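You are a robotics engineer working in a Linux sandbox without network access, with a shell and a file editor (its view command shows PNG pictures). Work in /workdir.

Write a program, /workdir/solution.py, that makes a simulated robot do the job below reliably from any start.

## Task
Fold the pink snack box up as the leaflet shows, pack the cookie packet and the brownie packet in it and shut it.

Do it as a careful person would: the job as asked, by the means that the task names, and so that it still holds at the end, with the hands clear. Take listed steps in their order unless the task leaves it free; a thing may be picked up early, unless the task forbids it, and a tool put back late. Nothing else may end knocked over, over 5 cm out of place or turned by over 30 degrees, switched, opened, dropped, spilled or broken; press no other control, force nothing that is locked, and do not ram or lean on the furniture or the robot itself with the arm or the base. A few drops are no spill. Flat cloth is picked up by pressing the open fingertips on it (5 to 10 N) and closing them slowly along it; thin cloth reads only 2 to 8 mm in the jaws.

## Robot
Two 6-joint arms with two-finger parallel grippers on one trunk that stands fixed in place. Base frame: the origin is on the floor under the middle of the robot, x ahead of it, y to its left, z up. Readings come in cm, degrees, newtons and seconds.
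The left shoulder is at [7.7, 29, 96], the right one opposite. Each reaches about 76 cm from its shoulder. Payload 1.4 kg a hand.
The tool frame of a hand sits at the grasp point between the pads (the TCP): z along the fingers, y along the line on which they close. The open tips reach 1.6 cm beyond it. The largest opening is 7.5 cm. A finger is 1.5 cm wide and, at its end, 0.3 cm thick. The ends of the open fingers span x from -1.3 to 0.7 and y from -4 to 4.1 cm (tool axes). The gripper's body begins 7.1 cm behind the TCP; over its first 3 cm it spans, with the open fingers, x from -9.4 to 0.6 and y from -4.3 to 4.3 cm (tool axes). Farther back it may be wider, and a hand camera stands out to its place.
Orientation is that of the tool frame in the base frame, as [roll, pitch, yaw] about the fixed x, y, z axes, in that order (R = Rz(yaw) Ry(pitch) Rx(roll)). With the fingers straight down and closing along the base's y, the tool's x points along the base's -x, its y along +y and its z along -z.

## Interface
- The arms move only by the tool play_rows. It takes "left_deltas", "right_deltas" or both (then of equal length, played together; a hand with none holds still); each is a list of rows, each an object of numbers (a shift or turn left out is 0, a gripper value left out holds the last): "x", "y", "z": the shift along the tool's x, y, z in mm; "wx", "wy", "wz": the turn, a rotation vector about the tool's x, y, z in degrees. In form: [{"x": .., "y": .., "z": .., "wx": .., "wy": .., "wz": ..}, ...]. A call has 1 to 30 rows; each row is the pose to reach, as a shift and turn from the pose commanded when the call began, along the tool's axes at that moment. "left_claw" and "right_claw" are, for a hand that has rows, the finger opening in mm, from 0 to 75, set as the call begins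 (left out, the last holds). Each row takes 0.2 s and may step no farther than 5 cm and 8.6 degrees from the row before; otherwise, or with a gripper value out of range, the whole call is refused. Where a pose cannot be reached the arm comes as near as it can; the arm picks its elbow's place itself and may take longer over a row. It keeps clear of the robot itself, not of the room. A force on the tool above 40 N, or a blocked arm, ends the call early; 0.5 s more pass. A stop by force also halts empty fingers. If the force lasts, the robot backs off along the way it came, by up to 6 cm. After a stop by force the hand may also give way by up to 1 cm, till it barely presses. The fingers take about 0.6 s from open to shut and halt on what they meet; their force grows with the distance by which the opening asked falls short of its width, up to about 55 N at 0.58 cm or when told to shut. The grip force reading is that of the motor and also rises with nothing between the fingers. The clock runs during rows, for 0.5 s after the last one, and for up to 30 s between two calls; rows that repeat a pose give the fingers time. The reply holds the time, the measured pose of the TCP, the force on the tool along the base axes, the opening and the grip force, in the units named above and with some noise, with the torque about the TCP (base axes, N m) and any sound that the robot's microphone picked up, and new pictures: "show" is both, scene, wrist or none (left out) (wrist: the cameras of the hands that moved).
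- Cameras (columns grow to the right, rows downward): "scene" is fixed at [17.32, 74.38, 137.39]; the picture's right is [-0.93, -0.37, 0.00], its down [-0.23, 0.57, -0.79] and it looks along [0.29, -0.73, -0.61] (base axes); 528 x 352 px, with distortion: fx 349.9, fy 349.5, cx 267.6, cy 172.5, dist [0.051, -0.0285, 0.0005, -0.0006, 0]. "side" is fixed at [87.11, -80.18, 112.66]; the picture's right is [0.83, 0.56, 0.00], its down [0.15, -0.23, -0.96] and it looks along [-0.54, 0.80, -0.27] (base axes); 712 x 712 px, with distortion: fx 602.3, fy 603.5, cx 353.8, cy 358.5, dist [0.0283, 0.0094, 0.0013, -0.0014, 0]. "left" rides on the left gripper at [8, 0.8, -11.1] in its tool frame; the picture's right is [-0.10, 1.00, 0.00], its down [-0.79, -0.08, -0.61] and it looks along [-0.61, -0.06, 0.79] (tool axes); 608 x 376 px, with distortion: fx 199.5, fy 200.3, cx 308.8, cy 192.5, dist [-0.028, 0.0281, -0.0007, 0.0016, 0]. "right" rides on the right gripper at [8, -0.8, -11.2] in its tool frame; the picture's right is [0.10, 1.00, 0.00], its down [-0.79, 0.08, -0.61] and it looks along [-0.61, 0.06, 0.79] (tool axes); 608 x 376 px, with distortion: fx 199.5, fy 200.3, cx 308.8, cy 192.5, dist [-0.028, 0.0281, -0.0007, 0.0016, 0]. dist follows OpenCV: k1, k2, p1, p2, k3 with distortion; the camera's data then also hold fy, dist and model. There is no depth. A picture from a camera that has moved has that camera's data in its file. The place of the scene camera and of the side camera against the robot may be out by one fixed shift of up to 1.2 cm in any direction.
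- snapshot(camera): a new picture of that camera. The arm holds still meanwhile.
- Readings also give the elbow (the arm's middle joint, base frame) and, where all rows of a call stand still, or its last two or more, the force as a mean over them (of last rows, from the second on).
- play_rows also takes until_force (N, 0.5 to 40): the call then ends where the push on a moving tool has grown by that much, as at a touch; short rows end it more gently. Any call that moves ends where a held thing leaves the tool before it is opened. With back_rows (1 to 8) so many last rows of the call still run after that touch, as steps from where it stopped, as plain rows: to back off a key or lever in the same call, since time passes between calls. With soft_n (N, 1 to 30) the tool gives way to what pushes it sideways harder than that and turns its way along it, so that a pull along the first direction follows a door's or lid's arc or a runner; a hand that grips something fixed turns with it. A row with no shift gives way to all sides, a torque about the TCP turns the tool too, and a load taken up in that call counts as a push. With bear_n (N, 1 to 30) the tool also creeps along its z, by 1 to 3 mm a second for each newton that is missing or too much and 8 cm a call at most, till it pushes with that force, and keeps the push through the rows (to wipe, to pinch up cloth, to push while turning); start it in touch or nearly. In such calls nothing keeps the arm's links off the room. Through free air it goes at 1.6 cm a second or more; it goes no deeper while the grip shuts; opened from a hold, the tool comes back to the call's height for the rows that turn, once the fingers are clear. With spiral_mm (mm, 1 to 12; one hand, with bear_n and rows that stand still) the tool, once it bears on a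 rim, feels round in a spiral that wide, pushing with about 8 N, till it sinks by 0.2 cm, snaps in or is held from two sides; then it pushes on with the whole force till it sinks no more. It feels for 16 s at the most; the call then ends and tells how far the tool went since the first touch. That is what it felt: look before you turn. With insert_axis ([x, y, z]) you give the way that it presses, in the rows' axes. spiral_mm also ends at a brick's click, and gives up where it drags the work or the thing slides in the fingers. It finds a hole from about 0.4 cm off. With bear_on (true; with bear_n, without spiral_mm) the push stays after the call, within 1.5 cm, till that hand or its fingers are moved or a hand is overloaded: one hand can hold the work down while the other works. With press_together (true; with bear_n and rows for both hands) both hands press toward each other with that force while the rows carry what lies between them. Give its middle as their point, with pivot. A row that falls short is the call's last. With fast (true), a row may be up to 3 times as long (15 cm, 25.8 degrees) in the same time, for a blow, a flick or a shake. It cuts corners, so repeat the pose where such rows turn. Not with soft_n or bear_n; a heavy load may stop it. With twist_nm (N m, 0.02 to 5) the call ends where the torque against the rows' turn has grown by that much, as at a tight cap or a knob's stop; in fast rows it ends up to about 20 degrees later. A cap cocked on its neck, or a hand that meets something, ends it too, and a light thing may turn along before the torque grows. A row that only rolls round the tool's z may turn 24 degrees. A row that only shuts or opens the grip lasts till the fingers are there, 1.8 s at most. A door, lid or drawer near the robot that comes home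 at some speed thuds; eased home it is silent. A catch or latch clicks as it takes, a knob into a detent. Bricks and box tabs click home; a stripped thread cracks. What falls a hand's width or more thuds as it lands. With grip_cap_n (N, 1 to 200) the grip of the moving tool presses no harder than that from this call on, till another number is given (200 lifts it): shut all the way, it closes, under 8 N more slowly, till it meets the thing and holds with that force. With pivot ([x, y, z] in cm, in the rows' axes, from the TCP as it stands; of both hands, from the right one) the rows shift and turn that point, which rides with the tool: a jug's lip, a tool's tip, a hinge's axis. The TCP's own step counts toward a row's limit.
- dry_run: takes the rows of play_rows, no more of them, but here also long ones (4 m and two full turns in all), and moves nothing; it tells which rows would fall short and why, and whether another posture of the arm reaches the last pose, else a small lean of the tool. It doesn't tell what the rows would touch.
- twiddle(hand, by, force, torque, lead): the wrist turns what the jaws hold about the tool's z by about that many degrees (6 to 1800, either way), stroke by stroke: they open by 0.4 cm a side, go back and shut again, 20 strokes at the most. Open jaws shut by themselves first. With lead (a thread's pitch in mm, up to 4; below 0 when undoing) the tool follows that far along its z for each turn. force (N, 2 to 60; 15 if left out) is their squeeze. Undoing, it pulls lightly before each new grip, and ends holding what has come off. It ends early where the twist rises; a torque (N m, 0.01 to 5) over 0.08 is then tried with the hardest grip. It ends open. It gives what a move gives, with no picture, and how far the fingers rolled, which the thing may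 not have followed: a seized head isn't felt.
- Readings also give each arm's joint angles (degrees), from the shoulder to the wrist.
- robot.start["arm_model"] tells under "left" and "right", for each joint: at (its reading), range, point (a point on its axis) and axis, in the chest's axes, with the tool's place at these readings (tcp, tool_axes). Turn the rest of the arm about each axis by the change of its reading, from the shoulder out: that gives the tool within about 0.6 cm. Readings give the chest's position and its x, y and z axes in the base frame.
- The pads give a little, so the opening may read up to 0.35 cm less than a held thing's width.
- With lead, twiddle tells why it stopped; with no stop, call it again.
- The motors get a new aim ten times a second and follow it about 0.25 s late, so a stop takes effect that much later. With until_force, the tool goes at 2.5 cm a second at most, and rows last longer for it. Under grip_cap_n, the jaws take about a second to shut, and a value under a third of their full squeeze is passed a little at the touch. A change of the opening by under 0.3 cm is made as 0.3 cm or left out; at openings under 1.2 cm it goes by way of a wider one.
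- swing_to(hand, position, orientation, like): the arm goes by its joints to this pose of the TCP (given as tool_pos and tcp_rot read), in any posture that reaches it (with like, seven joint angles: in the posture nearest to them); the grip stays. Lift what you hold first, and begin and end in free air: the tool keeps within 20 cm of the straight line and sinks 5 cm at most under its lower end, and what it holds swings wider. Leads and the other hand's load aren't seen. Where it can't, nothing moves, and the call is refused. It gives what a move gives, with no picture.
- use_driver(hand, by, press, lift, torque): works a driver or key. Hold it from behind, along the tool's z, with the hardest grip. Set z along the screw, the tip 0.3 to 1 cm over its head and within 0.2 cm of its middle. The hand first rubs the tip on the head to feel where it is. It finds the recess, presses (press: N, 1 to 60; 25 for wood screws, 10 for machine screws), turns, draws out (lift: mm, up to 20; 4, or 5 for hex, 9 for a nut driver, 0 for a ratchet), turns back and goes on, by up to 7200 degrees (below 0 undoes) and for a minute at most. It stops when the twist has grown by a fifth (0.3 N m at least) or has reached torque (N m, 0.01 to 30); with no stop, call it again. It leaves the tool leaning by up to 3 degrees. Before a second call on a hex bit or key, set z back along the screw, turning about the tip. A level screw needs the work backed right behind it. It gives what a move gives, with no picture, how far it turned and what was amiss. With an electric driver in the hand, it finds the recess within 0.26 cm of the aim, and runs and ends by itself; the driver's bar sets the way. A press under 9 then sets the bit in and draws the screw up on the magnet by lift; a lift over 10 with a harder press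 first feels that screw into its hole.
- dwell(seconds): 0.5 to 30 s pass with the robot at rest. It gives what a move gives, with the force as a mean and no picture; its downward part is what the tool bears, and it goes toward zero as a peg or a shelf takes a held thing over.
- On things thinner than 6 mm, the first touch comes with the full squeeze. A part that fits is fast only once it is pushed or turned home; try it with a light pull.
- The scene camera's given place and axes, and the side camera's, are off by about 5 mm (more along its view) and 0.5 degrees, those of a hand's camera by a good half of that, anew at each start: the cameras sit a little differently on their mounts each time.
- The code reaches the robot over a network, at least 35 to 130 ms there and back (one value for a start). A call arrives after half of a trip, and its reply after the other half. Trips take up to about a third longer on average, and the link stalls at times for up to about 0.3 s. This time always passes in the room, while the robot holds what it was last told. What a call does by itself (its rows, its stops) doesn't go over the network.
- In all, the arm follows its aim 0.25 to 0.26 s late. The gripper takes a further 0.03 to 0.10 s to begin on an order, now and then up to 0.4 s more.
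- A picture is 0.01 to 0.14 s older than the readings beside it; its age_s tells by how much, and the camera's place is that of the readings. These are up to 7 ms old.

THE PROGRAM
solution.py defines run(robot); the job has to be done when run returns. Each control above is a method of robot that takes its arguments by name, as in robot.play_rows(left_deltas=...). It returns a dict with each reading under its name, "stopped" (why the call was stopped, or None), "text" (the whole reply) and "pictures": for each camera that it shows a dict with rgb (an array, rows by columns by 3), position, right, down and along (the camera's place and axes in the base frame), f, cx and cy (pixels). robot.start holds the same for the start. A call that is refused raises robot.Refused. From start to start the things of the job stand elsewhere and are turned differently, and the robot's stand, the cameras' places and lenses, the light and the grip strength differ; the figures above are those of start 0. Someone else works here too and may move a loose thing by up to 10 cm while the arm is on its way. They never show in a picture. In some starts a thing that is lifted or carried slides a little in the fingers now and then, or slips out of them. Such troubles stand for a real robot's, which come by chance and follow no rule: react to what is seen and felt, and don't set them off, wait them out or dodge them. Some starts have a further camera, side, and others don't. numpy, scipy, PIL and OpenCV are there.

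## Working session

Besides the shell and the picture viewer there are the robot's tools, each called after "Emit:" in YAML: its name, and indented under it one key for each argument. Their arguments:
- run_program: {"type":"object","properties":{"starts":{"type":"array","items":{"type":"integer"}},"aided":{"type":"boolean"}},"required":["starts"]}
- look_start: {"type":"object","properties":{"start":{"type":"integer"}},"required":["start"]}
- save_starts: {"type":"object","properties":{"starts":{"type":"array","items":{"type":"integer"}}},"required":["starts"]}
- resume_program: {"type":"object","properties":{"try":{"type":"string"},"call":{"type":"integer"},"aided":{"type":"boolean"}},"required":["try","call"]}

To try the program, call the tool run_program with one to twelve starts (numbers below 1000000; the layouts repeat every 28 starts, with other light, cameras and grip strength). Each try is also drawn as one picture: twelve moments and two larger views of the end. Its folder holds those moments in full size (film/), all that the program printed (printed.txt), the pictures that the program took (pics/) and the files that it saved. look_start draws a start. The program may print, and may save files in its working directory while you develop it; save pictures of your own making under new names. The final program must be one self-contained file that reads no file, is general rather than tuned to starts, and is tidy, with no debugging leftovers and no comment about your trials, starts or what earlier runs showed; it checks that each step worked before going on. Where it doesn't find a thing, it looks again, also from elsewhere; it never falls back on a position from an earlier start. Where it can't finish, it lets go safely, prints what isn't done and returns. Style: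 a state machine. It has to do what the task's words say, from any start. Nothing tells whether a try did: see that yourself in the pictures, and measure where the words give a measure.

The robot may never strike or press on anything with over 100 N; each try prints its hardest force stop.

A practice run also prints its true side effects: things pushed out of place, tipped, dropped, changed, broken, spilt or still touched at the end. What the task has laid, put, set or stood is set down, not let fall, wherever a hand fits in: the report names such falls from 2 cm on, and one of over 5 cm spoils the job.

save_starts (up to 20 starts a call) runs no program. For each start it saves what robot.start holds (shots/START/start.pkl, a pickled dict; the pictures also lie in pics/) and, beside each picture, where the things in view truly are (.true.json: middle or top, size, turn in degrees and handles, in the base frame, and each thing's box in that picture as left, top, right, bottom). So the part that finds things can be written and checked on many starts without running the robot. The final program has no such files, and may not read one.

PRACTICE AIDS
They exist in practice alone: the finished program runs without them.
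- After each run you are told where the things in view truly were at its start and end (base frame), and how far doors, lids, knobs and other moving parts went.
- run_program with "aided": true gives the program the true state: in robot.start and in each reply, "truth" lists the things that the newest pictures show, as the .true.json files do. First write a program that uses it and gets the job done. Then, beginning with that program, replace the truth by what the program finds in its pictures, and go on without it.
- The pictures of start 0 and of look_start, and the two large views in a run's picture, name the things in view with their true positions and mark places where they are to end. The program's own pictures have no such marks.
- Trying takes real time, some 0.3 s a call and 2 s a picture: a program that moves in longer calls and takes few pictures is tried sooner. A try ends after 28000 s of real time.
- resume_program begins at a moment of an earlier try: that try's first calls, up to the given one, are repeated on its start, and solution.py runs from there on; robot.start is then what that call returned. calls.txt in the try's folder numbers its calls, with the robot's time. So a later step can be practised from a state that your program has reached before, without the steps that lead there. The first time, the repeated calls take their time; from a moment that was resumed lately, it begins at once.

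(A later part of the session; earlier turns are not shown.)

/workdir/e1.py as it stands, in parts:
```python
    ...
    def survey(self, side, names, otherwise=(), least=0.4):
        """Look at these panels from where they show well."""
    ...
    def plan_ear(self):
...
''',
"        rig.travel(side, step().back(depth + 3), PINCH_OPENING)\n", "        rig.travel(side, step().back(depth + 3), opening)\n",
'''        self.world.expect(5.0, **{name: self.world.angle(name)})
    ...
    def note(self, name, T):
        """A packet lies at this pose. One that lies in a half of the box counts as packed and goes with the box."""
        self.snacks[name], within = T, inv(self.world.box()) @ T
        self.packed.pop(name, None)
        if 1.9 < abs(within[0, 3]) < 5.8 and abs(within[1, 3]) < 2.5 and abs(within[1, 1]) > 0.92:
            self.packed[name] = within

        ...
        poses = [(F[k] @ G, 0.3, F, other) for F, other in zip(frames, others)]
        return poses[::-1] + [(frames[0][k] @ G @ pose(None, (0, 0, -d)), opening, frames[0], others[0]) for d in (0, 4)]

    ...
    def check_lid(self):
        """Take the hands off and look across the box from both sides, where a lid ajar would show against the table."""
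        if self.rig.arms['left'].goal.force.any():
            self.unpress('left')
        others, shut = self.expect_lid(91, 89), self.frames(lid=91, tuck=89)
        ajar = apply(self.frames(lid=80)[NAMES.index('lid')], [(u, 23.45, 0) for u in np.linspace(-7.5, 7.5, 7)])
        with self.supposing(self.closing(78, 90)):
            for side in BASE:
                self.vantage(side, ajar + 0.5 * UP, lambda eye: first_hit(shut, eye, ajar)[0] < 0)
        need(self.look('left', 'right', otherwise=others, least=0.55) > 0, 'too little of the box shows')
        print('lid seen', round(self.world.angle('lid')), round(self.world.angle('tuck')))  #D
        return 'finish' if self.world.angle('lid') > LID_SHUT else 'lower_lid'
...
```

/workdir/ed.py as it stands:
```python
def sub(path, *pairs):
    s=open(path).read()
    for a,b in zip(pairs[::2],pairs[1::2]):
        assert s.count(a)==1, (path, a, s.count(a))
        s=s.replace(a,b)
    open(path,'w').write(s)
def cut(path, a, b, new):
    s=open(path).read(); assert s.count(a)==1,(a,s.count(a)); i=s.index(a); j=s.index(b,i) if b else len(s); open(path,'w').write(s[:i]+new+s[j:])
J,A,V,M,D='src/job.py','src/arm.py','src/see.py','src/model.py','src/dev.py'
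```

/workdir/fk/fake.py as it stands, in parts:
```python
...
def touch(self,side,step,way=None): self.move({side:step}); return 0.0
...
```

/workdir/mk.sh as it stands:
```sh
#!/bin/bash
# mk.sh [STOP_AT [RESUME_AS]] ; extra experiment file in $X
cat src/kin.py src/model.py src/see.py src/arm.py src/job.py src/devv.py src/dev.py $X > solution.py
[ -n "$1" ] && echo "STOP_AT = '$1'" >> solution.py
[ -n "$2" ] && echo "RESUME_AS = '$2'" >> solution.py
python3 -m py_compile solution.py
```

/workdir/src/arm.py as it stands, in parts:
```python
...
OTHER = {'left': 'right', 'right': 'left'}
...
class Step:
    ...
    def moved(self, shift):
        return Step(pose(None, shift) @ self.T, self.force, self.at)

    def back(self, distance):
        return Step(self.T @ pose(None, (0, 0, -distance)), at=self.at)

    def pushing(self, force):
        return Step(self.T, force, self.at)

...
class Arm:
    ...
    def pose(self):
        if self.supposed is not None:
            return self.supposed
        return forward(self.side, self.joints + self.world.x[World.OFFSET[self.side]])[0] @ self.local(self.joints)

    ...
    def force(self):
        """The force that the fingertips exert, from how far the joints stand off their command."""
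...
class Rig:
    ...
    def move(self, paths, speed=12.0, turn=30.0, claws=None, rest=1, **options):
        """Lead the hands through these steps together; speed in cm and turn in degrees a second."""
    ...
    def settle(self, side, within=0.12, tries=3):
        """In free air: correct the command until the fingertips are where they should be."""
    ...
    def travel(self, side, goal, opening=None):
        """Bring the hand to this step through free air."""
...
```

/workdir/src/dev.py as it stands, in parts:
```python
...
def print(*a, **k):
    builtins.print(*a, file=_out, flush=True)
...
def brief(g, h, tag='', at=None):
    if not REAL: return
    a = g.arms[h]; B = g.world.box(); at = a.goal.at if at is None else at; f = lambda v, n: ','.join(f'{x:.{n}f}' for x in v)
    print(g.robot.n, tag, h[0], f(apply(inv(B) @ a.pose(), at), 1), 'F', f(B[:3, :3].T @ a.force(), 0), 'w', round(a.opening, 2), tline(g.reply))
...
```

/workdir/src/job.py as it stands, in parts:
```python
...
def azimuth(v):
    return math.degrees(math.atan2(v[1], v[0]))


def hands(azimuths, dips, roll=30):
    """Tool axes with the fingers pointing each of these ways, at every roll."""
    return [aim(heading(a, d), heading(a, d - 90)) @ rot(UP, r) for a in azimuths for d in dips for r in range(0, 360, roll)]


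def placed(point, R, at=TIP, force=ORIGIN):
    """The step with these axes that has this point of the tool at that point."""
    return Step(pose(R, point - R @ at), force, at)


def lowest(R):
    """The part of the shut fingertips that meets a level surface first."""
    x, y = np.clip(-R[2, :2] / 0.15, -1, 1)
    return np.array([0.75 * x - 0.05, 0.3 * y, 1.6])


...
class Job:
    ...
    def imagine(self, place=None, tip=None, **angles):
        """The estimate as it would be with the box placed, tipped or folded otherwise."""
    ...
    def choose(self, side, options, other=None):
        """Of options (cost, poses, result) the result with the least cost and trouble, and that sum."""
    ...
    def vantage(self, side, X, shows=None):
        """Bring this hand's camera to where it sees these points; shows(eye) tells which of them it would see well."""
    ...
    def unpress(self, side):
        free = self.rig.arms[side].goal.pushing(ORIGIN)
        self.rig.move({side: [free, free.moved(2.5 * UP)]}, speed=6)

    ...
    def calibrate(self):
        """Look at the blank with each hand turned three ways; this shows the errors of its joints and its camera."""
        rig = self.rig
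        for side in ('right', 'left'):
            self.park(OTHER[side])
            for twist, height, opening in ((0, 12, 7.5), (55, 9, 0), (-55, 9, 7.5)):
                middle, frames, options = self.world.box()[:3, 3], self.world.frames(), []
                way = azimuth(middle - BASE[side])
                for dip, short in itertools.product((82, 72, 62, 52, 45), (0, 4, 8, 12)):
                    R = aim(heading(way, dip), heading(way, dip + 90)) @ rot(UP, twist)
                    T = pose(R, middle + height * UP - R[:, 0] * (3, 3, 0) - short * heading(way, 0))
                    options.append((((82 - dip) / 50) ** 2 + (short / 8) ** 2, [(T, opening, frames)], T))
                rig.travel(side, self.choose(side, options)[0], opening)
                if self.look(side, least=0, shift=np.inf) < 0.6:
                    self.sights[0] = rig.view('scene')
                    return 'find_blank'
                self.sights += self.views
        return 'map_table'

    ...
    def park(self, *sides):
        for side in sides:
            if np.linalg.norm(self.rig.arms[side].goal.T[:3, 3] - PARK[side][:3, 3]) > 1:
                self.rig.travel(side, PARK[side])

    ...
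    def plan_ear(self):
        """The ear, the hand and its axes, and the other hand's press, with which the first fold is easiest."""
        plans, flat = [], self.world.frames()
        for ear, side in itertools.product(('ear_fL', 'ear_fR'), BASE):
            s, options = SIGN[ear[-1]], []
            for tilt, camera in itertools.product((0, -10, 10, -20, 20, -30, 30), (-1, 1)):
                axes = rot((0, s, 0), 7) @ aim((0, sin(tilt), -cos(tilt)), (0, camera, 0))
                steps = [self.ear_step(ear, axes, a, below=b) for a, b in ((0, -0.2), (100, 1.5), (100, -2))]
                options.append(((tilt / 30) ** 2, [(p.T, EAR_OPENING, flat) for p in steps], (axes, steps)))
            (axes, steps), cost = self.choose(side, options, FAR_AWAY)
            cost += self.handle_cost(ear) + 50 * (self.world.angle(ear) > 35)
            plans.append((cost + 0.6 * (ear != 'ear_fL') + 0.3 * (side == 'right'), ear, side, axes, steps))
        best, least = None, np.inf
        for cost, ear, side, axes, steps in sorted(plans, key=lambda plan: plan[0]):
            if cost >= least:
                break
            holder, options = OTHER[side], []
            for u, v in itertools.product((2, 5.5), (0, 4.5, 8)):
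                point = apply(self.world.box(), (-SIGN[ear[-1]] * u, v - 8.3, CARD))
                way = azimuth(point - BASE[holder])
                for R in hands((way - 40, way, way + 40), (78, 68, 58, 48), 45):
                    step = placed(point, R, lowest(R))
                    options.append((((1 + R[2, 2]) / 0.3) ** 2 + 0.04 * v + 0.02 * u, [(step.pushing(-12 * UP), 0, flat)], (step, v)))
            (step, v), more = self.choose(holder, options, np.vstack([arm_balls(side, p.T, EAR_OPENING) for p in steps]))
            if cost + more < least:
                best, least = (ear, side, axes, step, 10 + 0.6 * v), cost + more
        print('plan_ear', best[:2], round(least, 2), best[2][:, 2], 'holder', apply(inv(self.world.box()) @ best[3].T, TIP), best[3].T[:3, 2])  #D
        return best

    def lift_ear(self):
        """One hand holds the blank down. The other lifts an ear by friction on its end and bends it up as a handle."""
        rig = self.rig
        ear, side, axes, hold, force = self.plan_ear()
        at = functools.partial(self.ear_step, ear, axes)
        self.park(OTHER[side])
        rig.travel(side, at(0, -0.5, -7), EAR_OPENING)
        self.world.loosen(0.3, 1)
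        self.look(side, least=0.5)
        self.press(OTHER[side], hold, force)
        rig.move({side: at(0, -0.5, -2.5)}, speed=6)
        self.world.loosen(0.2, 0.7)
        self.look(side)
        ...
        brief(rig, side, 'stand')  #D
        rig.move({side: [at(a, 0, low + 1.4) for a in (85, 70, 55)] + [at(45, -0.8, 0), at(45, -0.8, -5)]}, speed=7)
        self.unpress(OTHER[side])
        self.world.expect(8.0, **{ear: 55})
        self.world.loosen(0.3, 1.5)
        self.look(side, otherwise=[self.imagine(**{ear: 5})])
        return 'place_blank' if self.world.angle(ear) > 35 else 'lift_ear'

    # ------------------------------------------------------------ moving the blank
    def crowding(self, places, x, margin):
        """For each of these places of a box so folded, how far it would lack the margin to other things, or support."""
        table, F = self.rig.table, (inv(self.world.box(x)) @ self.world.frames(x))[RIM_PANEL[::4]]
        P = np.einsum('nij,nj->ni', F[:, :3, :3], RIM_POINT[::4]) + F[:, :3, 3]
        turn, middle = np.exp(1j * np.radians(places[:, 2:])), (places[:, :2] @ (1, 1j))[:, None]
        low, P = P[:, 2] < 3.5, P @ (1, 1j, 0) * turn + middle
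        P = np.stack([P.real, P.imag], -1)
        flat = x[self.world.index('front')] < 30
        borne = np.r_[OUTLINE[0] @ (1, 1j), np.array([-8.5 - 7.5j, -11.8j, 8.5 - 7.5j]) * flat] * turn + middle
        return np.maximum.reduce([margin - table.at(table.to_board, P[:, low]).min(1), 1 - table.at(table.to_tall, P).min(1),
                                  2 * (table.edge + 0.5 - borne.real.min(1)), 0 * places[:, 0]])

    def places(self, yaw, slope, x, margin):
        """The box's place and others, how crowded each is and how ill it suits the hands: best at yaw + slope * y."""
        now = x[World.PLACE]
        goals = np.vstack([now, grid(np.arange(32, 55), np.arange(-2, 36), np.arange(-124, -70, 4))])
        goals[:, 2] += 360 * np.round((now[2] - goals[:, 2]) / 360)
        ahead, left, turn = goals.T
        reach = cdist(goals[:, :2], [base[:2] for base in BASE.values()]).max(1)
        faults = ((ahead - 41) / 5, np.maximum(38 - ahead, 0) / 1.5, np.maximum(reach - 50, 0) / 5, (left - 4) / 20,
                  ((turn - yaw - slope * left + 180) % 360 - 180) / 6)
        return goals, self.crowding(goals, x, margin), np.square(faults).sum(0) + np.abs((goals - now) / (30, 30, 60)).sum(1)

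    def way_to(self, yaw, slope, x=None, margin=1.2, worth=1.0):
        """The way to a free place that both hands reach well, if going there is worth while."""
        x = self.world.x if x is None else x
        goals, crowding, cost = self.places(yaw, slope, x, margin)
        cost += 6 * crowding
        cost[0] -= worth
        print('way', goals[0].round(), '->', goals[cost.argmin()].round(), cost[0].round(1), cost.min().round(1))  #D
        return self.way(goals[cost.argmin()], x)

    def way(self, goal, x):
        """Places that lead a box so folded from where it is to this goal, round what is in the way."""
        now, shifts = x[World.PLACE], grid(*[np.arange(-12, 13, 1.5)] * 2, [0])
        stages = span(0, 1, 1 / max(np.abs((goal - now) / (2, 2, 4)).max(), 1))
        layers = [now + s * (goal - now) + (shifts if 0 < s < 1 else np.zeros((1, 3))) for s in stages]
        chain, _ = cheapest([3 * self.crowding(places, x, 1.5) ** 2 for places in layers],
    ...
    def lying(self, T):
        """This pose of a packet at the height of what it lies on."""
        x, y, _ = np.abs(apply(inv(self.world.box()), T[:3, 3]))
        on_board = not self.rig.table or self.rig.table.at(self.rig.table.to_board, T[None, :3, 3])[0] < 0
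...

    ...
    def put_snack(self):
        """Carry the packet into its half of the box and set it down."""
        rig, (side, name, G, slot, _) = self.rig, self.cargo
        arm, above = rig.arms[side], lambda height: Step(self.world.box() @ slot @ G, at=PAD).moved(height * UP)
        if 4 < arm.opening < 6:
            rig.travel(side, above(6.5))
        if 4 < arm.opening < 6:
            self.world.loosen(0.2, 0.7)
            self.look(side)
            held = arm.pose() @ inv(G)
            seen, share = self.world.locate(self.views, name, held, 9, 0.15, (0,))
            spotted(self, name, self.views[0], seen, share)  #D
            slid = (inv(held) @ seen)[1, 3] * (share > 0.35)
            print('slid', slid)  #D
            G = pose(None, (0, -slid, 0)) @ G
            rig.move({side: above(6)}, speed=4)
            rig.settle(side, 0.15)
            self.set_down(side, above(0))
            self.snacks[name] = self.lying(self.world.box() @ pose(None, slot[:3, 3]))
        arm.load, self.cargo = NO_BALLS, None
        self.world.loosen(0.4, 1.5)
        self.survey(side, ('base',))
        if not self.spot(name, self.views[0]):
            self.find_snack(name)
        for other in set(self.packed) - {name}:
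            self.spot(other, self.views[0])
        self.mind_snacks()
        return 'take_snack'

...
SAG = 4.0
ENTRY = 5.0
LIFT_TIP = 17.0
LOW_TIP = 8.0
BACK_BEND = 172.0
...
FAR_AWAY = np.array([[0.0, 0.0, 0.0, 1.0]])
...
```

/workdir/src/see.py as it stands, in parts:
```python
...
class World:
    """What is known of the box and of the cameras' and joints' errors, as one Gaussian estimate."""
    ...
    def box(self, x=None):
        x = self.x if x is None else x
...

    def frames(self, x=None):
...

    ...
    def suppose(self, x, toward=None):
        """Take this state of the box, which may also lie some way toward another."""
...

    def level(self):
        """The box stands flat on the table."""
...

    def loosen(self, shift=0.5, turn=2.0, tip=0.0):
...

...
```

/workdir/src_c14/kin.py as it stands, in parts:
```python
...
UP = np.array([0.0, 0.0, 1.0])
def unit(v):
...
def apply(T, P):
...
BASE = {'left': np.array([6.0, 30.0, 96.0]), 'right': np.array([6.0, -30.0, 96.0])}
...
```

```bash
cd /workdir; cat > e2.py <<'E'
from ed import *
sub(J, "(82, 72, 62, 52, 45), (0, 4, 8, 12)):", "(82, 72, 62, 52, 45), (0, 4, 8, 12, 16, 20)):",
"best[3].T[:3, 2])  #D\n        return best\n", "best[3].T[:3, 2])  #D\n        return best, least\n",
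'''        ear, side, axes, hold, force = self.plan_ear()
''', '''        (ear, side, axes, hold, force), cost = self.plan_ear()
        if cost > 9 and self.visits['shove_blank'] < 3:
            return 'shove_blank'
''',
'''    # ------------------------------------------------------------ moving the blank
''', '''    # ------------------------------------------------------------ moving the blank
    def shove_blank(self):
        """The blank is too far for one hand; the other pushes it nearer by its edge, straight at its middle."""
        rig, plans, flat = self.rig, [], self.world.frames()
        for side in BASE:
            options = []
            for edge in ((2, -11.5, 0), (-2, -11.5, 0), (19.9, 1, 0), (-19.9, 1, 0), (0, 28, 0)):
                point, way = apply(self.world.box(), edge), self.level() @ unit(np.subtract((0, 5, 0), edge))
                place, toward = self.world.x[World.PLACE] + SHOVE * way, azimuth(point - BASE[side])
                cost = np.linalg.norm(place[:2] - (41, 5)) + 3 * self.crowding(place[None], self.world.x, 1)[0]
                for R in hands((toward - 40, toward, toward + 40), (85, 72, 60), 30):
                    step = placed(point - 1.8 * way, R, lowest(R))
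                    poses = [(step, 0, flat), (step.moved(SHOVE * way), 0, self.frames(place=place))]
                    options.append((cost + 3 * (1 + R[2, 2]) + max(-3 * R[:, 2] @ way, 0), poses, (side, step, way, place)))
            plans.append(self.choose(side, options, FAR_AWAY))
        side, step, way, place = min(plans, key=operator.itemgetter(1))[0]
        print('shove', side, step.T[:3, 2:].T, way, place)  #D
        self.park(OTHER[side])
        rig.travel(side, step.moved(1.5 * UP), 0)
        rig.settle(side, 0.3)
        step = step.moved(-rig.touch(side, step) * UP)
        rig.move({side: [step.moved(d * way).pushing(-3 * UP + (d > 0) * 1.5 * way) for d in (0, 0.5, SHOVE + 1.2)]}, speed=4)
        brief(rig, side, 'shoved')  #D
        self.unpress(side)
        before = self.world.x.copy()
        self.world.suppose(self.imagine(place), before)
        self.world.loosen(1.5, 8)
        self.survey(side, ('base', 'front', 'back'), [before], 0.55)
        return 'lift_ear'

''', "ENTRY = 5.0\n", "ENTRY = 5.0\nSHOVE = 9.0\n")
E
python3 e2.py && ./mk.sh && time (for l in 5 12 16 26; do echo $l; done | xargs -P2 -I{} sh -c 'OMP_NUM_THREADS=1 timeout 400 python3 fake.py {} > fk/f{}.txt 2>&1'); for l in 5 12 16 26; do echo "--- $l"; grep -vE "^==|^edge" fk/f$l.txt | cut -c1-150 | head -40; done
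```

```text
--- 5
plan_ear ('ear_fR', 'left') 209.22 [-0.12  0.   -0.99] holder [-2.52 -0.74  0.78] [ 0.43  0.51 -0.74]
shove left [[ 0.2   0.24 -0.95]
 [60.9  41.44 77.73]] [-0.48 -0.88  0.  ] [ 49.85  21.62 158.  ]
plan_ear ('ear_fR', 'left') 2.89 [-0.12  0.   -0.99] holder [-2.12 -0.49  0.46] [ 0.45  0.5  -0.74]
way [ 50.  22. 158.] -> [ 43.  19. 252.] 288.2 7.8
place ear_fR left [-0.92 -0.39  0.  ] 85 False 20 24 3.23
way [ 44.  22. 236.] -> [ 43.  19. 252.] 15.9 6.3
place ear_fR left [-1.   -0.03  0.  ] 85 False 4 4 1.73
plan_ear ('ear_fL', 'left') 0.12 [ 0.12  0.   -0.99] holder [ 5.32 -7.5   0.42] [ 0.2   0.07 -0.98]
way [ 43.  19. 252.] -> [ 43.  19. 252.] 4.9 4.9
place ear_fL left [0.84 0.54 0.  ] 85 True 1 1 0.17
 plan raise_back r cost 2.6 worst 0/16 1.2 strain 0.0 ball 20 gap 0.1 other [ 21  68  67 -11 131  66]
 plan fold_ear l cost 9.7 worst 0/29 2.9 strain 0.0 ball 68 gap 0.2 wingL [ 1 62 52 56 72  2]
room [ 43  19 252] 5.3 [ 38  20 268] 0.7
 plan fold_ear r cost 17.2 worst 0/29 8.8 strain 0.0 ball 60 gap -1.3 wingR [ 33  66  57  38 137 -95]
room [ 38  20 268] 8.6 [ 41  17 256] 1.8
way [ 41.  17. 256.] -> [ 39.  12. 264.] 6.2 1.2
side Roll(flap='innerR', place=0, tilt=22, camera=-1, lean=22) 50
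call 212 left slack 0.5 [  4.  30. 113.  57.  45. 118.]
230   >> click click
side Roll(flap='innerL', place=-1, tilt=22, camera=-1, lean=22) 50
254   >> click click
way [ 39.  12. 264.] -> [ 39.  11. 276.] 4.2 0.8
way [ 39.  12. 264.] -> [ 39.  14. 276.] 18.0 1.8
slid 0.0
slid 0.0
slid 0.0
slid 0.0
slid 0.0
slid 0.0
slid 0.0
Not done: the cookie packet is not in the box; the brownie packet is not in the box; the lid is not shut
time 693 calls 405
--- 12
plan_ear ('ear_fL', 'left') 0.35 [ 0.12  0.   -0.99] holder [ 5.22 -3.83  0.37] [ 0.17  0.33 -0.93]
way [  38.   27. -112.] -> [  38.   23. -108.] 10.6 7.2
place ear_fL left [0.98 0.21 0.  ] 65 True 2 2 0.44
 plan fold_ear l cost 13.2 worst 0/29 2.9 strain 0.0 ball 68 gap 0.2 wingL [ 6 50 76 47 71  8]
room [  38   23 -108] 5.3 [ 38  23 -88] 0.7
 plan fold_ear r cost 17.8 worst 0/29 15.0 strain 0.1 ball 71 gap -2.0 table [ 32  78  42  37 152 -93]
room [ 38  23 -88] 14.7 [ 45  21 -92] 37.7 [  37   23 -104] 6.1 [ 43  21 -76] 108.8 [ 52  19 -92] 320.6 [ 36  24 -76] 100.7 [  45   21 -104] 2.4 [ 37 
call 137 arms gap 19.3 table 0.3 shelf 20.4 packets 2.8
way [  45.   21. -104.] -> [ 39.  13. -96.] 13.4 1.8
 plan fold_side r cost 2.0 worst 6/8 1.6 strain 0.0 ball 11 gap -0.6 other [ 34  31 132 -27  97  59]
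room [  45   21 -104] 1.7
side Roll(flap='innerR', place=0, tilt=22, camera=-1, lean=22) 40
call 156 arms gap 15.4 table 5.2 shelf 9.4 packets 0.0
call 158 arms gap 25.8 table 6.3 shelf 9.5 packets 0.7
call 159 left slack 0.5 [  8.  37. 100.  63.  51. 118.]
call 159 arms gap 26.3 table 5.3 shelf 9.5 packets 0.7
call 160 arms gap 23.2 table 4.2 shelf 10.0 packets 0.4
177   >> click click
side Roll(flap='innerL', place=-1, tilt=22, camera=-1, lean=22) 50
201   >> click click
way [ 39.  13. -96.] -> [ 39.  14. -84.] 4.9 1.7
slid 0.0
slid 0.0
slid 0.0
slid 0.0
slid 0.0
slid 0.0
slid 0.0
Not done: the cookie packet is not in the box; the brownie packet is not in the box; the lid is not shut
time 600 calls 352
--- 16
plan_ear ('ear_fL', 'left') 0.37 [ 0.12  0.   -0.99] holder [ 5.26 -8.39  0.42] [ 0.21  0.49 -0.85]
way [  41.   30. -121.] -> [  37.   24. -104.] 20.3 9.2
place ear_fL left [0.84 0.54 0.  ] 85 False 3 5 4.07
way [  39.   26. -111.] -> [  37.   24. -104.] 9.8 8.8
place ear_fL left [ 1.   -0.03  0.  ] 65 True 2 2 0.79
 plan prop_lid r cost 11.9 worst 11/30 3.9 strain 0.0 ball 20 gap -0.8 other [ 29  76  44  19 144  18]
call 75 arms gap 21.2 table 4.3 shelf 6.8 packets -0.0
call 76 arms gap 19.7 table 4.3 shelf 8.4 packets -0.0
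call 79 arms gap 16.8 table 4.3 shelf 5.5 packets -0.0
call 80 arms gap 16.5 table 4.3 shelf 8.4 packets -0.0
 plan raise_back r cost 5.3 worst 0/16 4.2 strain 0.0 ball 20 gap -0.8 other [ 29  76  43  19 145  17]
 plan plan_grip l cost 1.4 worst 0/3 1.3 strain 0.0 ball 16 gap -0.4 ear_fL [ 23  37 116  50  63 -48]
way [  37.   24. -104.] -> [ 38.  19. -92.] 13.1 4.2
 plan fold_side r cost 32.9 worst 7/8 32.3 strain 0.0 ball 71 gap -3.7 shelf [ 50  20 139 -16  83  68]
room [  37   24 -104] 32.6 [  37   12 -100] 4.6 [  35    1 -100] 37.6 [ 35  19 -88] 1.4
side Roll(flap='innerR', place=0, tilt=22, camera=-1, lean=22) 50
186   >> click click
side Roll(flap='innerL', place=-1, tilt=22, camera=-1, lean=22) 50
210   >> click click
way [ 38.  19. -92.] -> [ 38.  18. -80.] 7.1 3.4
way [ 38.  19. -92.] -> [ 37.  20. -76.] 22.0 5.4
slid 0.0
slid 0.0
slid 0.0
slid 0.0
slid 0.0
slid 0.0
slid 0.0
Not done: the cookie packet is not in the box; the brownie packet is not in the box; the lid is not shut
time 617 calls 361
--- 26
plan_ear ('ear_fL', 'left') 0.37 [ 0.12  0.   -0.99] holder [ 5.24 -8.28  0.42] [ 0.26  0.46 -0.85]
way [  46.   28. -104.] -> [  43.   20. -112.] 21.2 7.7
place ear_fL left [0.77 0.64 0.  ] 85 True 5 5 0.16
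 plan fold_ear l cost 14.4 worst 0/29 5.7 strain 0.0 ball 68 gap -0.5 wingL [  3  66  47  60  71 -21]
room [  43   20 -112] 7.9 [ 38  21 -92] 0.7
 plan fold_ear r cost 13.8 worst 0/29 6.7 strain 1.5 ball 68 gap -0.4 wingR [ 35  75  35  58 106  99]
room [ 38  21 -92] 8.3 [  40   20 -104] 1.1
way [  40.   20. -104.] -> [ 39.  13. -96.] 8.8 1.6
side Roll(flap='innerR', place=0, tilt=22, camera=-1, lean=22) 50
call 160 left slack 0.5 [  7.  28. 117.  55.  51. 118.]
178   >> click click
side Roll(flap='innerL', place=-1, tilt=22, camera=-1, lean=22) 50
202   >> click click
way [ 39.  13. -96.] -> [ 39.  13. -84.] 4.9 1.3
slid 0.0
slid 0.0
slid 0.0
slid 0.0
slid 0.0
slid 0.0
slid 0.0
Not done: the cookie packet is not in the box; the brownie packet is not in the box; the lid is not shut
time 603 calls 353
real	4m3.597s
user	7m2.622s
sys	0m8.875s
```

```bash
cd /workdir; python3 - <<'E'
from ed import *
sub(J, "            self.snacks[name] = self.lying(self.world.box() @ pose(None, slot[:3, 3]))\n", "            self.note(name, self.lying(self.world.box() @ pose(None, slot[:3, 3])))\n")
E
./mk.sh && time (for l in 13 22; do echo $l; done | xargs -P2 -I{} sh -c 'OMP_NUM_THREADS=1 timeout 400 python3 fake.py {} > fk/f{}.txt 2>&1'); for l in 13 22; do echo "--- $l"; grep -vE "^==|^edge" fk/f$l.txt | cut -c1-170 | tail -n +4 | head -40; done
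```

```text
--- 13
 plan fold_ear l cost 27.6 worst 0/29 9.0 strain 0.2 ball 51 gap -1.4 wingL [  0  71  40  61  72 -84]
room [  47   16 -112] 12.9 [ 42  17 -92] 0.7
 plan fold_ear r cost 15.0 worst 0/29 9.6 strain 1.1 ball 60 gap -1.3 wingR [  28   76   36   54  139 -102]
room [ 42  17 -92] 9.4 [  44   17 -104] 2.3 [ 44  17 -80] 74.5 [ 50  18 -92] 198.7 [ 42  27 -88] 49.0 [  45   16 -112] 2.0
call 131 left slack 1.7 [ -2.  37.  99.  60.  58. 116.]
way [  45.   16. -112.] -> [ 43.   8. -96.] 14.7 1.2
side Roll(flap='innerR', place=0, tilt=22, camera=-1, lean=22) 50
call 159 left slack 0.5 [  0.  40.  96.  65.  51. 118.]
177   >> click click
side Roll(flap='innerL', place=-1, tilt=22, camera=-1, lean=22) 50
201   >> click click
way [ 43.   8. -96.] -> [ 42.   7. -88.] 2.6 0.5
slid 0.0
 plan plan_snack l cost 15.9 worst 0/4 14.3 strain 0.0 ball 65 gap -1.7 wingR [-38  69  46  31  71  39]
slid 0.0
way [ 42.   7. -88.] -> [ 42.   7. -88.] -3.7 -3.7
[{'wingL': 128, 'wingR': 15.0}, {'wingL': 43.0, 'wingR': 128}]
{'left': Roll(flap='wingL', place=17.5, tilt=-20, camera=1, lean=0), 'right': Roll(flap='wingR', place=19.0, tilt=-20, camera=-1, lean=0)}
tuck [[-0.41 -0.91  0.  ]
 [ 0.   27.25  0.13]] 15 -15
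call 292 right slack -2.1 [ 42.  52.  20.  87. 101. -54.]
call 294 right slack -0.6 [ 43.  50.  25.  79. 101. -49.]
lid seen 50 62
lead [ 0.    0.53 -0.85] [1. 0. 0.] 0.5
call 337 arms gap 0.5 table 12.3 shelf 13.1 packets 99.0
lid seen 91 89
time 658 calls 344
--- 22
 plan fold_ear l cost 11.1 worst 6/29 4.3 strain 0.0 ball 72 gap 0.0 other [ 6 54 71 61 70 -4]
room [  36   18 -108] 4.1 [ 38  22 -88] 4.9 [ 45  21 -92] 19.2 [ 51  16 -84] 23.7 [ 37  22 -76] 0.7
 plan fold_ear r cost 84.9 worst 0/29 73.5 strain 55.0 ball 64 gap -2.1 wingR [ 46  85  14  64  80 120]
room [ 37  22 -76] 80.3 [ 38  22 -96] 1.4
call 137 arms gap 21.0 table 0.4 shelf 13.4 packets 2.5
route right lack 0.11
way [ 38.  22. -96.] -> [ 39.  12. -96.] 6.0 1.2
side Roll(flap='innerR', place=0, tilt=22, camera=-1, lean=22) 50
call 159 left slack 0.5 [ 14.  24. 124.  53.  47. 117.]
177   >> click click
side Roll(flap='innerL', place=-1, tilt=22, camera=-1, lean=22) 50
201   >> click click
way [ 39.  12. -96.] -> [ 39.  12. -84.] 4.2 1.0
 plan plan_snack l cost 3.2 worst 0/4 1.7 strain 0.5 ball 73 gap 0.9 other [ -56   59   61   62  121 -110]
slid 0.0
 plan plan_snack l cost 45.3 worst 2/4 43.7 strain 43.7 ball 0 gap 7.4 table [-41  76  14  80  53  87]
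slid 0.0
way [ 39.  12. -84.] -> [ 39.  12. -84.] -3.2 -3.2
call 255 left slack 1.8 [ 17.  32.  85.  82.  29. 116.]
[{'wingL': 134, 'wingR': 15.0}, {'wingL': 43.0, 'wingR': 122}]
{'left': Roll(flap='wingL', place=19.0, tilt=-20, camera=1, lean=0), 'right': Roll(flap='wingR', place=19.0, tilt=-20, camera=-1, lean=0)}
tuck [[-0.41 -0.91  0.  ]
 [-3.   27.25  0.13]] 25 -8
lid seen 50 62
lead [ 0.    0.53 -0.85] [1. 0. 0.] 0.5
call 337 arms gap 0.0 table 12.3 shelf 10.0 packets 99.0
lid seen 91 89
time 649 calls 344
real	2m33.409s
user	4m29.388s
sys	0m3.993s
```

```bash
cd /workdir; python3 - <<'E'
from ed import *
sub(J, '''        if self.rig.arms['left'].goal.force.any():
            self.unpress('left')
        others, shut''', '''        others, shut''',
'''            for side in BASE:
                self.vantage(side, ajar''', '''            for side in ('right', 'left'):
                if self.rig.arms[side].goal.force.any():
                    self.unpress(side)
                self.vantage(side, ajar''',
"opening, frames[0], others[0]) for d in (0, 4)]", "opening, frames[0], others[0]) for d in (0, 5)]",
"step().back(depth + 3), opening)", "step().back(depth + 2.5), opening)")
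E
./mk.sh; mkdir -p src_c15; cp src/* src_c15/
```

```text
(no output)
```

Emit:
run_program:
  starts: [85,89,90,92,94,97,100,102,104,106,110,111]
  aided: true

```text
start 85: the program ran to its end; ended at 1331 s after 195 calls; force stops 0; side effects: snack box on the floor; picture: runs/039_start85/film.png
truly, at the start (base frame, cm): pink snack box middle [52.3, 18.4, 76.1], turned 7.0 degrees; cookie packet middle [49.4, -10.4, 77.6], turned 112.0 degrees; pink snack box inside top [52.2, 18.8, 76.3], turned 7.0 degrees; brownie packet middle [46.2, -2.2, 77.6], turned 112.0 degrees; pink snack box left inner wall middle [35.0, 16.3, 76.1], turned to 0.0 degrees (shut 90.0, open 0.0); pink snack box left back ear middle [40.1, 25.7, 76.1], turned to 0.0 degrees (shut 90.0, open 0.0); pink snack box left wall top middle [37.9, 16.7, 76.1], turned to 0.0 degrees (shut 90.0, open 0.0); pink snack box left outer wall middle [40.9, 17.0, 76.1], turned to 0.0 degrees (shut 90.0, open 0.0); pink snack box left lid wing middle [40.6, 34.8, 76.1], turned to 0.0 degrees (shut 90.0, open 0.0); pink snack box left front ear middle [42.2, 8.5, 76.1], turned to -0.0 degrees (shut 90.0, open 0.0); pink snack box back wall middle [51.2, 27.2, 76.1], turned to -0.0 degrees (shut 90.0, open 0.0); pink snack box lid middle [50.2, 35.7, 76.1], turned to 0.0 degrees (shut 90.0, open 0.0); pink snack box front wall middle [53.3, 9.7, 76.1], turned to 0.0 degrees (shut 90.0, open 0.0); pink snack box tuck flap middle [49.1, 44.0, 76.1], turned to -0.0 degrees (shut 90.0, open 0.0); pink snack box right back ear middle [62.3, 28.4, 76.1], turned to 0.0 degrees (shut 90.0, open 0.0); pink snack box right lid wing middle [59.7, 37.1, 76.1], turned to 0.0 degrees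 (shut 90.0, open 0.0)
truly, at the end (base frame, cm): pink snack box middle [39.8, 81.9, 0.2], turned 48.0 degrees; cookie packet middle [49.4, -10.4, 77.6], turned 112.0 degrees; pink snack box inside top [39.5, 82.2, 0.3], turned 48.0 degrees; brownie packet middle [45.4, -2.7, 77.6], turned 111.0 degrees; snack board middle [47.8, -6.3, 76.3], turned 112.0 degrees
truly, parts that move: pink snack box left inner wall turns from 90 (shut) to 0 (open) degrees: 0 at the start, 0 to 0.4 on the way, 0.4 at the end; pink snack box left back ear turns from 90 (shut) to 0 (open) degrees: 0 at the start, 0 to 0 on the way, 0 at the end; pink snack box left wall top turns from 90 (shut) to 0 (open) degrees: 0 at the start, 0 to 0.6 on the way, 0.6 at the end; pink snack box left outer wall turns from 90 (shut) to 0 (open) degrees: 0 at the start, 0 to 1.2 on the way, 0.7 at the end; pink snack box left lid wing turns from 90 (shut) to 0 (open) degrees: 0 at the start, 0 to 0 on the way, 0 at the end; pink snack box left front ear turns from 90 (shut) to 0 (open) degrees: -0 at the start, -0 to 102.4 on the way, 54.7 at the end; pink snack box back wall turns from 90 (shut) to 0 (open) degrees: -0 at the start, -0.2 to 1.5 on the way, 1.5 at the end; pink snack box lid turns from 90 (shut) to 0 (open) degrees: 0 at the start, 0 to 0.5 on the way, 0.5 at the end

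start 89: the program ran to its end; ended at 313 s after 149 calls; force stops 0; side effects: none; picture: runs/039_start89/film.png
truly, at the start (base frame, cm): pink snack box middle [54.2, 29.5, 76.1], turned 158.0 degrees; cookie packet middle [50.5, -5.0, 77.6], turned -96.0 degrees; pink snack box inside top [54.1, 29.1, 76.3], turned 158.0 degrees; brownie packet middle [49.5, -13.7, 77.6], turned -96.0 degrees; pink snack box right inner wall middle [38.1, 36.0, 76.1], turned to 0.0 degrees (shut 90.0, open 0.0); pink snack box right wall top middle [40.8, 34.9, 76.1], turned to 0.0 degrees (shut 90.0, open 0.0); pink snack box right front ear middle [47.1, 41.7, 76.1], turned to -0.0 degrees (shut 90.0, open 0.0); pink snack box right outer wall middle [43.6, 33.8, 76.1], turned to 0.0 degrees (shut 90.0, open 0.0); pink snack box right back ear middle [40.6, 25.6, 76.1], turned to 0.0 degrees (shut 90.0, open 0.0); snack board middle [50.0, -9.4, 76.3], turned -96.0 degrees; pink snack box right lid wing middle [38.7, 16.7, 76.1], turned to 0.0 degrees (shut 90.0, open 0.0); pink snack box front wall middle [57.5, 37.6, 76.1], turned to 0.0 degrees (shut 90.0, open 0.0)
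truly, at the end (base frame, cm): pink snack box middle [46.1, 30.0, 76.1], turned -179.0 degrees; cookie packet middle [49.8, -7.2, 77.6], turned -90.0 degrees; pink snack box inside top [46.1, 29.6, 76.3], turned -179.0 degrees; brownie packet middle [49.9, -16.0, 77.6], turned -90.0 degrees; pink snack box right front ear middle [34.7, 38.4, 76.8], turned to 13.5 degrees (shut 90.0, open 0.0); pink snack box right wall top middle [31.6, 29.7, 76.2], turned to 0.0 degrees (shut 90.0, open 0.0); pink snack box right outer wall middle [34.6, 29.8, 76.2], turned to 0.0 degrees (shut 90.0, open 0.0); pink snack box right inner wall middle [28.7, 29.6, 76.2], turned to 0.0 degrees (shut 90.0, open 0.0); pink snack box front wall middle [45.9, 38.8, 76.2], turned to 0.0 degrees (shut 90.0, open 0.0); pink snack box right back ear middle [35.1, 21.1, 76.2], turned to 0.0 degrees (shut 90.0, open 0.0); pink snack box back wall middle [46.3, 21.2, 76.2], turned to 0.0 degrees (shut 90.0, open 0.0); pink snack box left front ear middle [57.1, 39.0, 76.2], turned to 0.6 degrees (shut 90.0, open 0.0); snack board middle [49.9, -11.8, 76.3], turned -89.0 degrees; pink snack box left outer wall middle [57.6, 30.3, 76.2], turned to 0.0 degrees (shut 90.0, open 0.0); pink snack box right lid wing middle [36.8, 12.2, 76.2], turned to 0.1 degrees (shut 90.0, open 0.0); pink snack box left wall top middle [60.6, 30.4, 76.2], turned to 0.0 degrees (shut 90.0, open 0.0)
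truly, parts that move: pink snack box right inner wall turns from 90 (shut) to 0 (open) degrees: 0 at the start, 0 to 0 on the way, 0 at the end; pink snack box right wall top turns from 90 (shut) to 0 (open) degrees: 0 at the start, 0 to 0 on the way, 0 at the end; pink snack box right front ear turns from 90 (shut) to 0 (open) degrees: -0 at the start, -0.1 to 82.9 on the way, 13.5 at the end; pink snack box right outer wall turns from 90 (shut) to 0 (open) degrees: 0 at the start, -0.1 to 0.1 on the way, 0 at the end; pink snack box right back ear turns from 90 (shut) to 0 (open) degrees: 0 at the start, 0 to 0 on the way, 0 at the end; pink snack box right lid wing turns from 90 (shut) to 0 (open) degrees: 0 at the start, 0 to 0.1 on the way, 0.1 at the end; pink snack box front wall turns from 90 (shut) to 0 (open) degrees: 0 at the start, -0.6 to 0.5 on the way, 0 at the end; pink snack box back wall turns from 90 (shut) to 0 (open) degrees: -0 at the start, -0 to 0.1 on the way, 0 at the end

start 90: the program ran to its end; ended at 994 s after 377 calls; force stops 0; side effects: none; picture: runs/039_start90/film.png
truly, at the start (base frame, cm): pink snack box middle [39.7, 29.4, 76.1], turned -90.0 degrees; cookie packet middle [41.9, -5.6, 77.6], turned -39.0 degrees; pink snack box inside top [40.1, 29.4, 76.3], turned -90.0 degrees; brownie packet middle [48.7, -11.2, 77.6], turned -39.0 degrees; pink snack box left front ear middle [31.0, 40.6, 76.1], turned to -0.0 degrees (shut 90.0, open 0.0); pink snack box front wall middle [30.9, 29.4, 76.1], turned to 0.0 degrees (shut 90.0, open 0.0); pink snack box left outer wall middle [39.7, 40.9, 76.1], turned to 0.0 degrees (shut 90.0, open 0.0); pink snack box left wall top middle [39.7,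 43.9, 76.1], turned to 0.0 degrees (shut 90.0, open 0.0); pink snack box left inner wall middle [39.7, 46.8, 76.1], turned to 0.0 degrees (shut 90.0, open 0.0); pink snack box left back ear middle [48.3, 40.6, 76.1], turned to 0.0 degrees (shut 90.0, open 0.0); pink snack box back wall middle [48.5, 29.4, 76.1], turned to -0.0 degrees (shut 90.0, open 0.0); pink snack box right front ear middle [31.0, 18.2, 76.1], turned to -0.0 degrees (shut 90.0, open 0.0); pink snack box right outer wall middle [39.7, 17.9, 76.1], turned to 0.0 degrees (shut 90.0, open 0.0); pink snack box right wall top middle [39.7, 14.9, 76.1], turned to 0.0 degrees (shut 90.0, open 0.0); pink snack box right back ear middle [48.3, 18.2, 76.1], turned to 0.0 degrees (shut 90.0, open 0.0); pink snack box right inner wall middle [39.7, 12.0, 76.1], turned to 0.0 degrees (shut 90.0, open 0.0)
truly, at the end (base frame, cm): pink snack box middle [41.3, 12.9, 76.1], turned -80.0 degrees; cookie packet middle [42.5, 9.6, 77.3], turned -80.0 degrees; pink snack box inside top [41.7, 13.0, 76.3], turned -80.0 degrees; brownie packet middle [41.5, 15.8, 77.3], turned -80.0 degrees; pink snack box left wall top middle [39.9, 21.3, 81.5], turned to 81.8 degrees (shut 90.0, open 0.0); pink snack box left front ear middle [36.5, 20.7, 78.7], turned to 89.7 degrees (shut 90.0, open 0.0); pink snack box left outer wall middle [39.8, 21.7, 78.8], turned to 89.5 degrees (shut 90.0, open 0.0); pink snack box left inner wall middle [39.9, 21.0, 78.9], turned to 97.4 degrees (shut 90.0, open 0.0); pink snack box left lid wing middle [40.0, 20.1, 79.3], turned to 103.3 degrees (shut 90.0, open 0.0); pink snack box left back ear middle [43.2, 21.9, 78.6], turned to 89.5 degrees (shut 90.0, open 0.0); snack board middle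 [45.4, -8.5, 76.3], turned -40.0 degrees; pink snack box lid middle [41.4, 13.0, 81.2], turned to 91.3 degrees (shut 90.0, open 0.0); pink snack box front wall middle [35.3, 11.9, 78.8], turned to 89.5 degrees (shut 90.0, open 0.0); pink snack box tuck flap middle [35.6, 11.9, 78.7], turned to 88.2 degrees (shut 90.0, open 0.0); pink snack box right front ear middle [39.4, 4.0, 78.7], turned to 89.5 degrees (shut 90.0, open 0.0); pink snack box right wall top middle [42.8, 4.6, 81.5], turned to 82.0 degrees (shut 90.0, open 0.0)
truly, parts that move: pink snack box left front ear turns from 90 (shut) to 0 (open) degrees: -0 at the start, -0 to 162.9 on the way, 89.7 at the end; pink snack box front wall turns from 90 (shut) to 0 (open) degrees: 0 at the start, -3.4 to 90.4 on the way, 89.5 at the end; pink snack box left outer wall turns from 90 (shut) to 0 (open) degrees: 0 at the start, -0.1 to 90.5 on the way, 89.5 at the end; pink snack box left wall top turns from 90 (shut) to 0 (open) degrees: 0 at the start, -0.6 to 98.4 on the way, 81.8 at the end; pink snack box left inner wall turns from 90 (shut) to 0 (open) degrees: 0 at the start, 0 to 109.6 on the way, 97.4 at the end; pink snack box left back ear turns from 90 (shut) to 0 (open) degrees: 0 at the start, -49.7 to 157.7 on the way, 89.5 at the end; pink snack box back wall turns from 90 (shut) to 0 (open) degrees: -0 at the start, -0.2 to 153.5 on the way, 90.9 at the end; pink snack box right front ear turns from 90 (shut) to 0 (open) degrees: -0 at the start, -0 to 167.6 on the way, 89.5 at the end

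start 92: the program ran to its end; ended at 1016 s after 385 calls; force stops 0; side effects: none; picture: runs/039_start92/film.png
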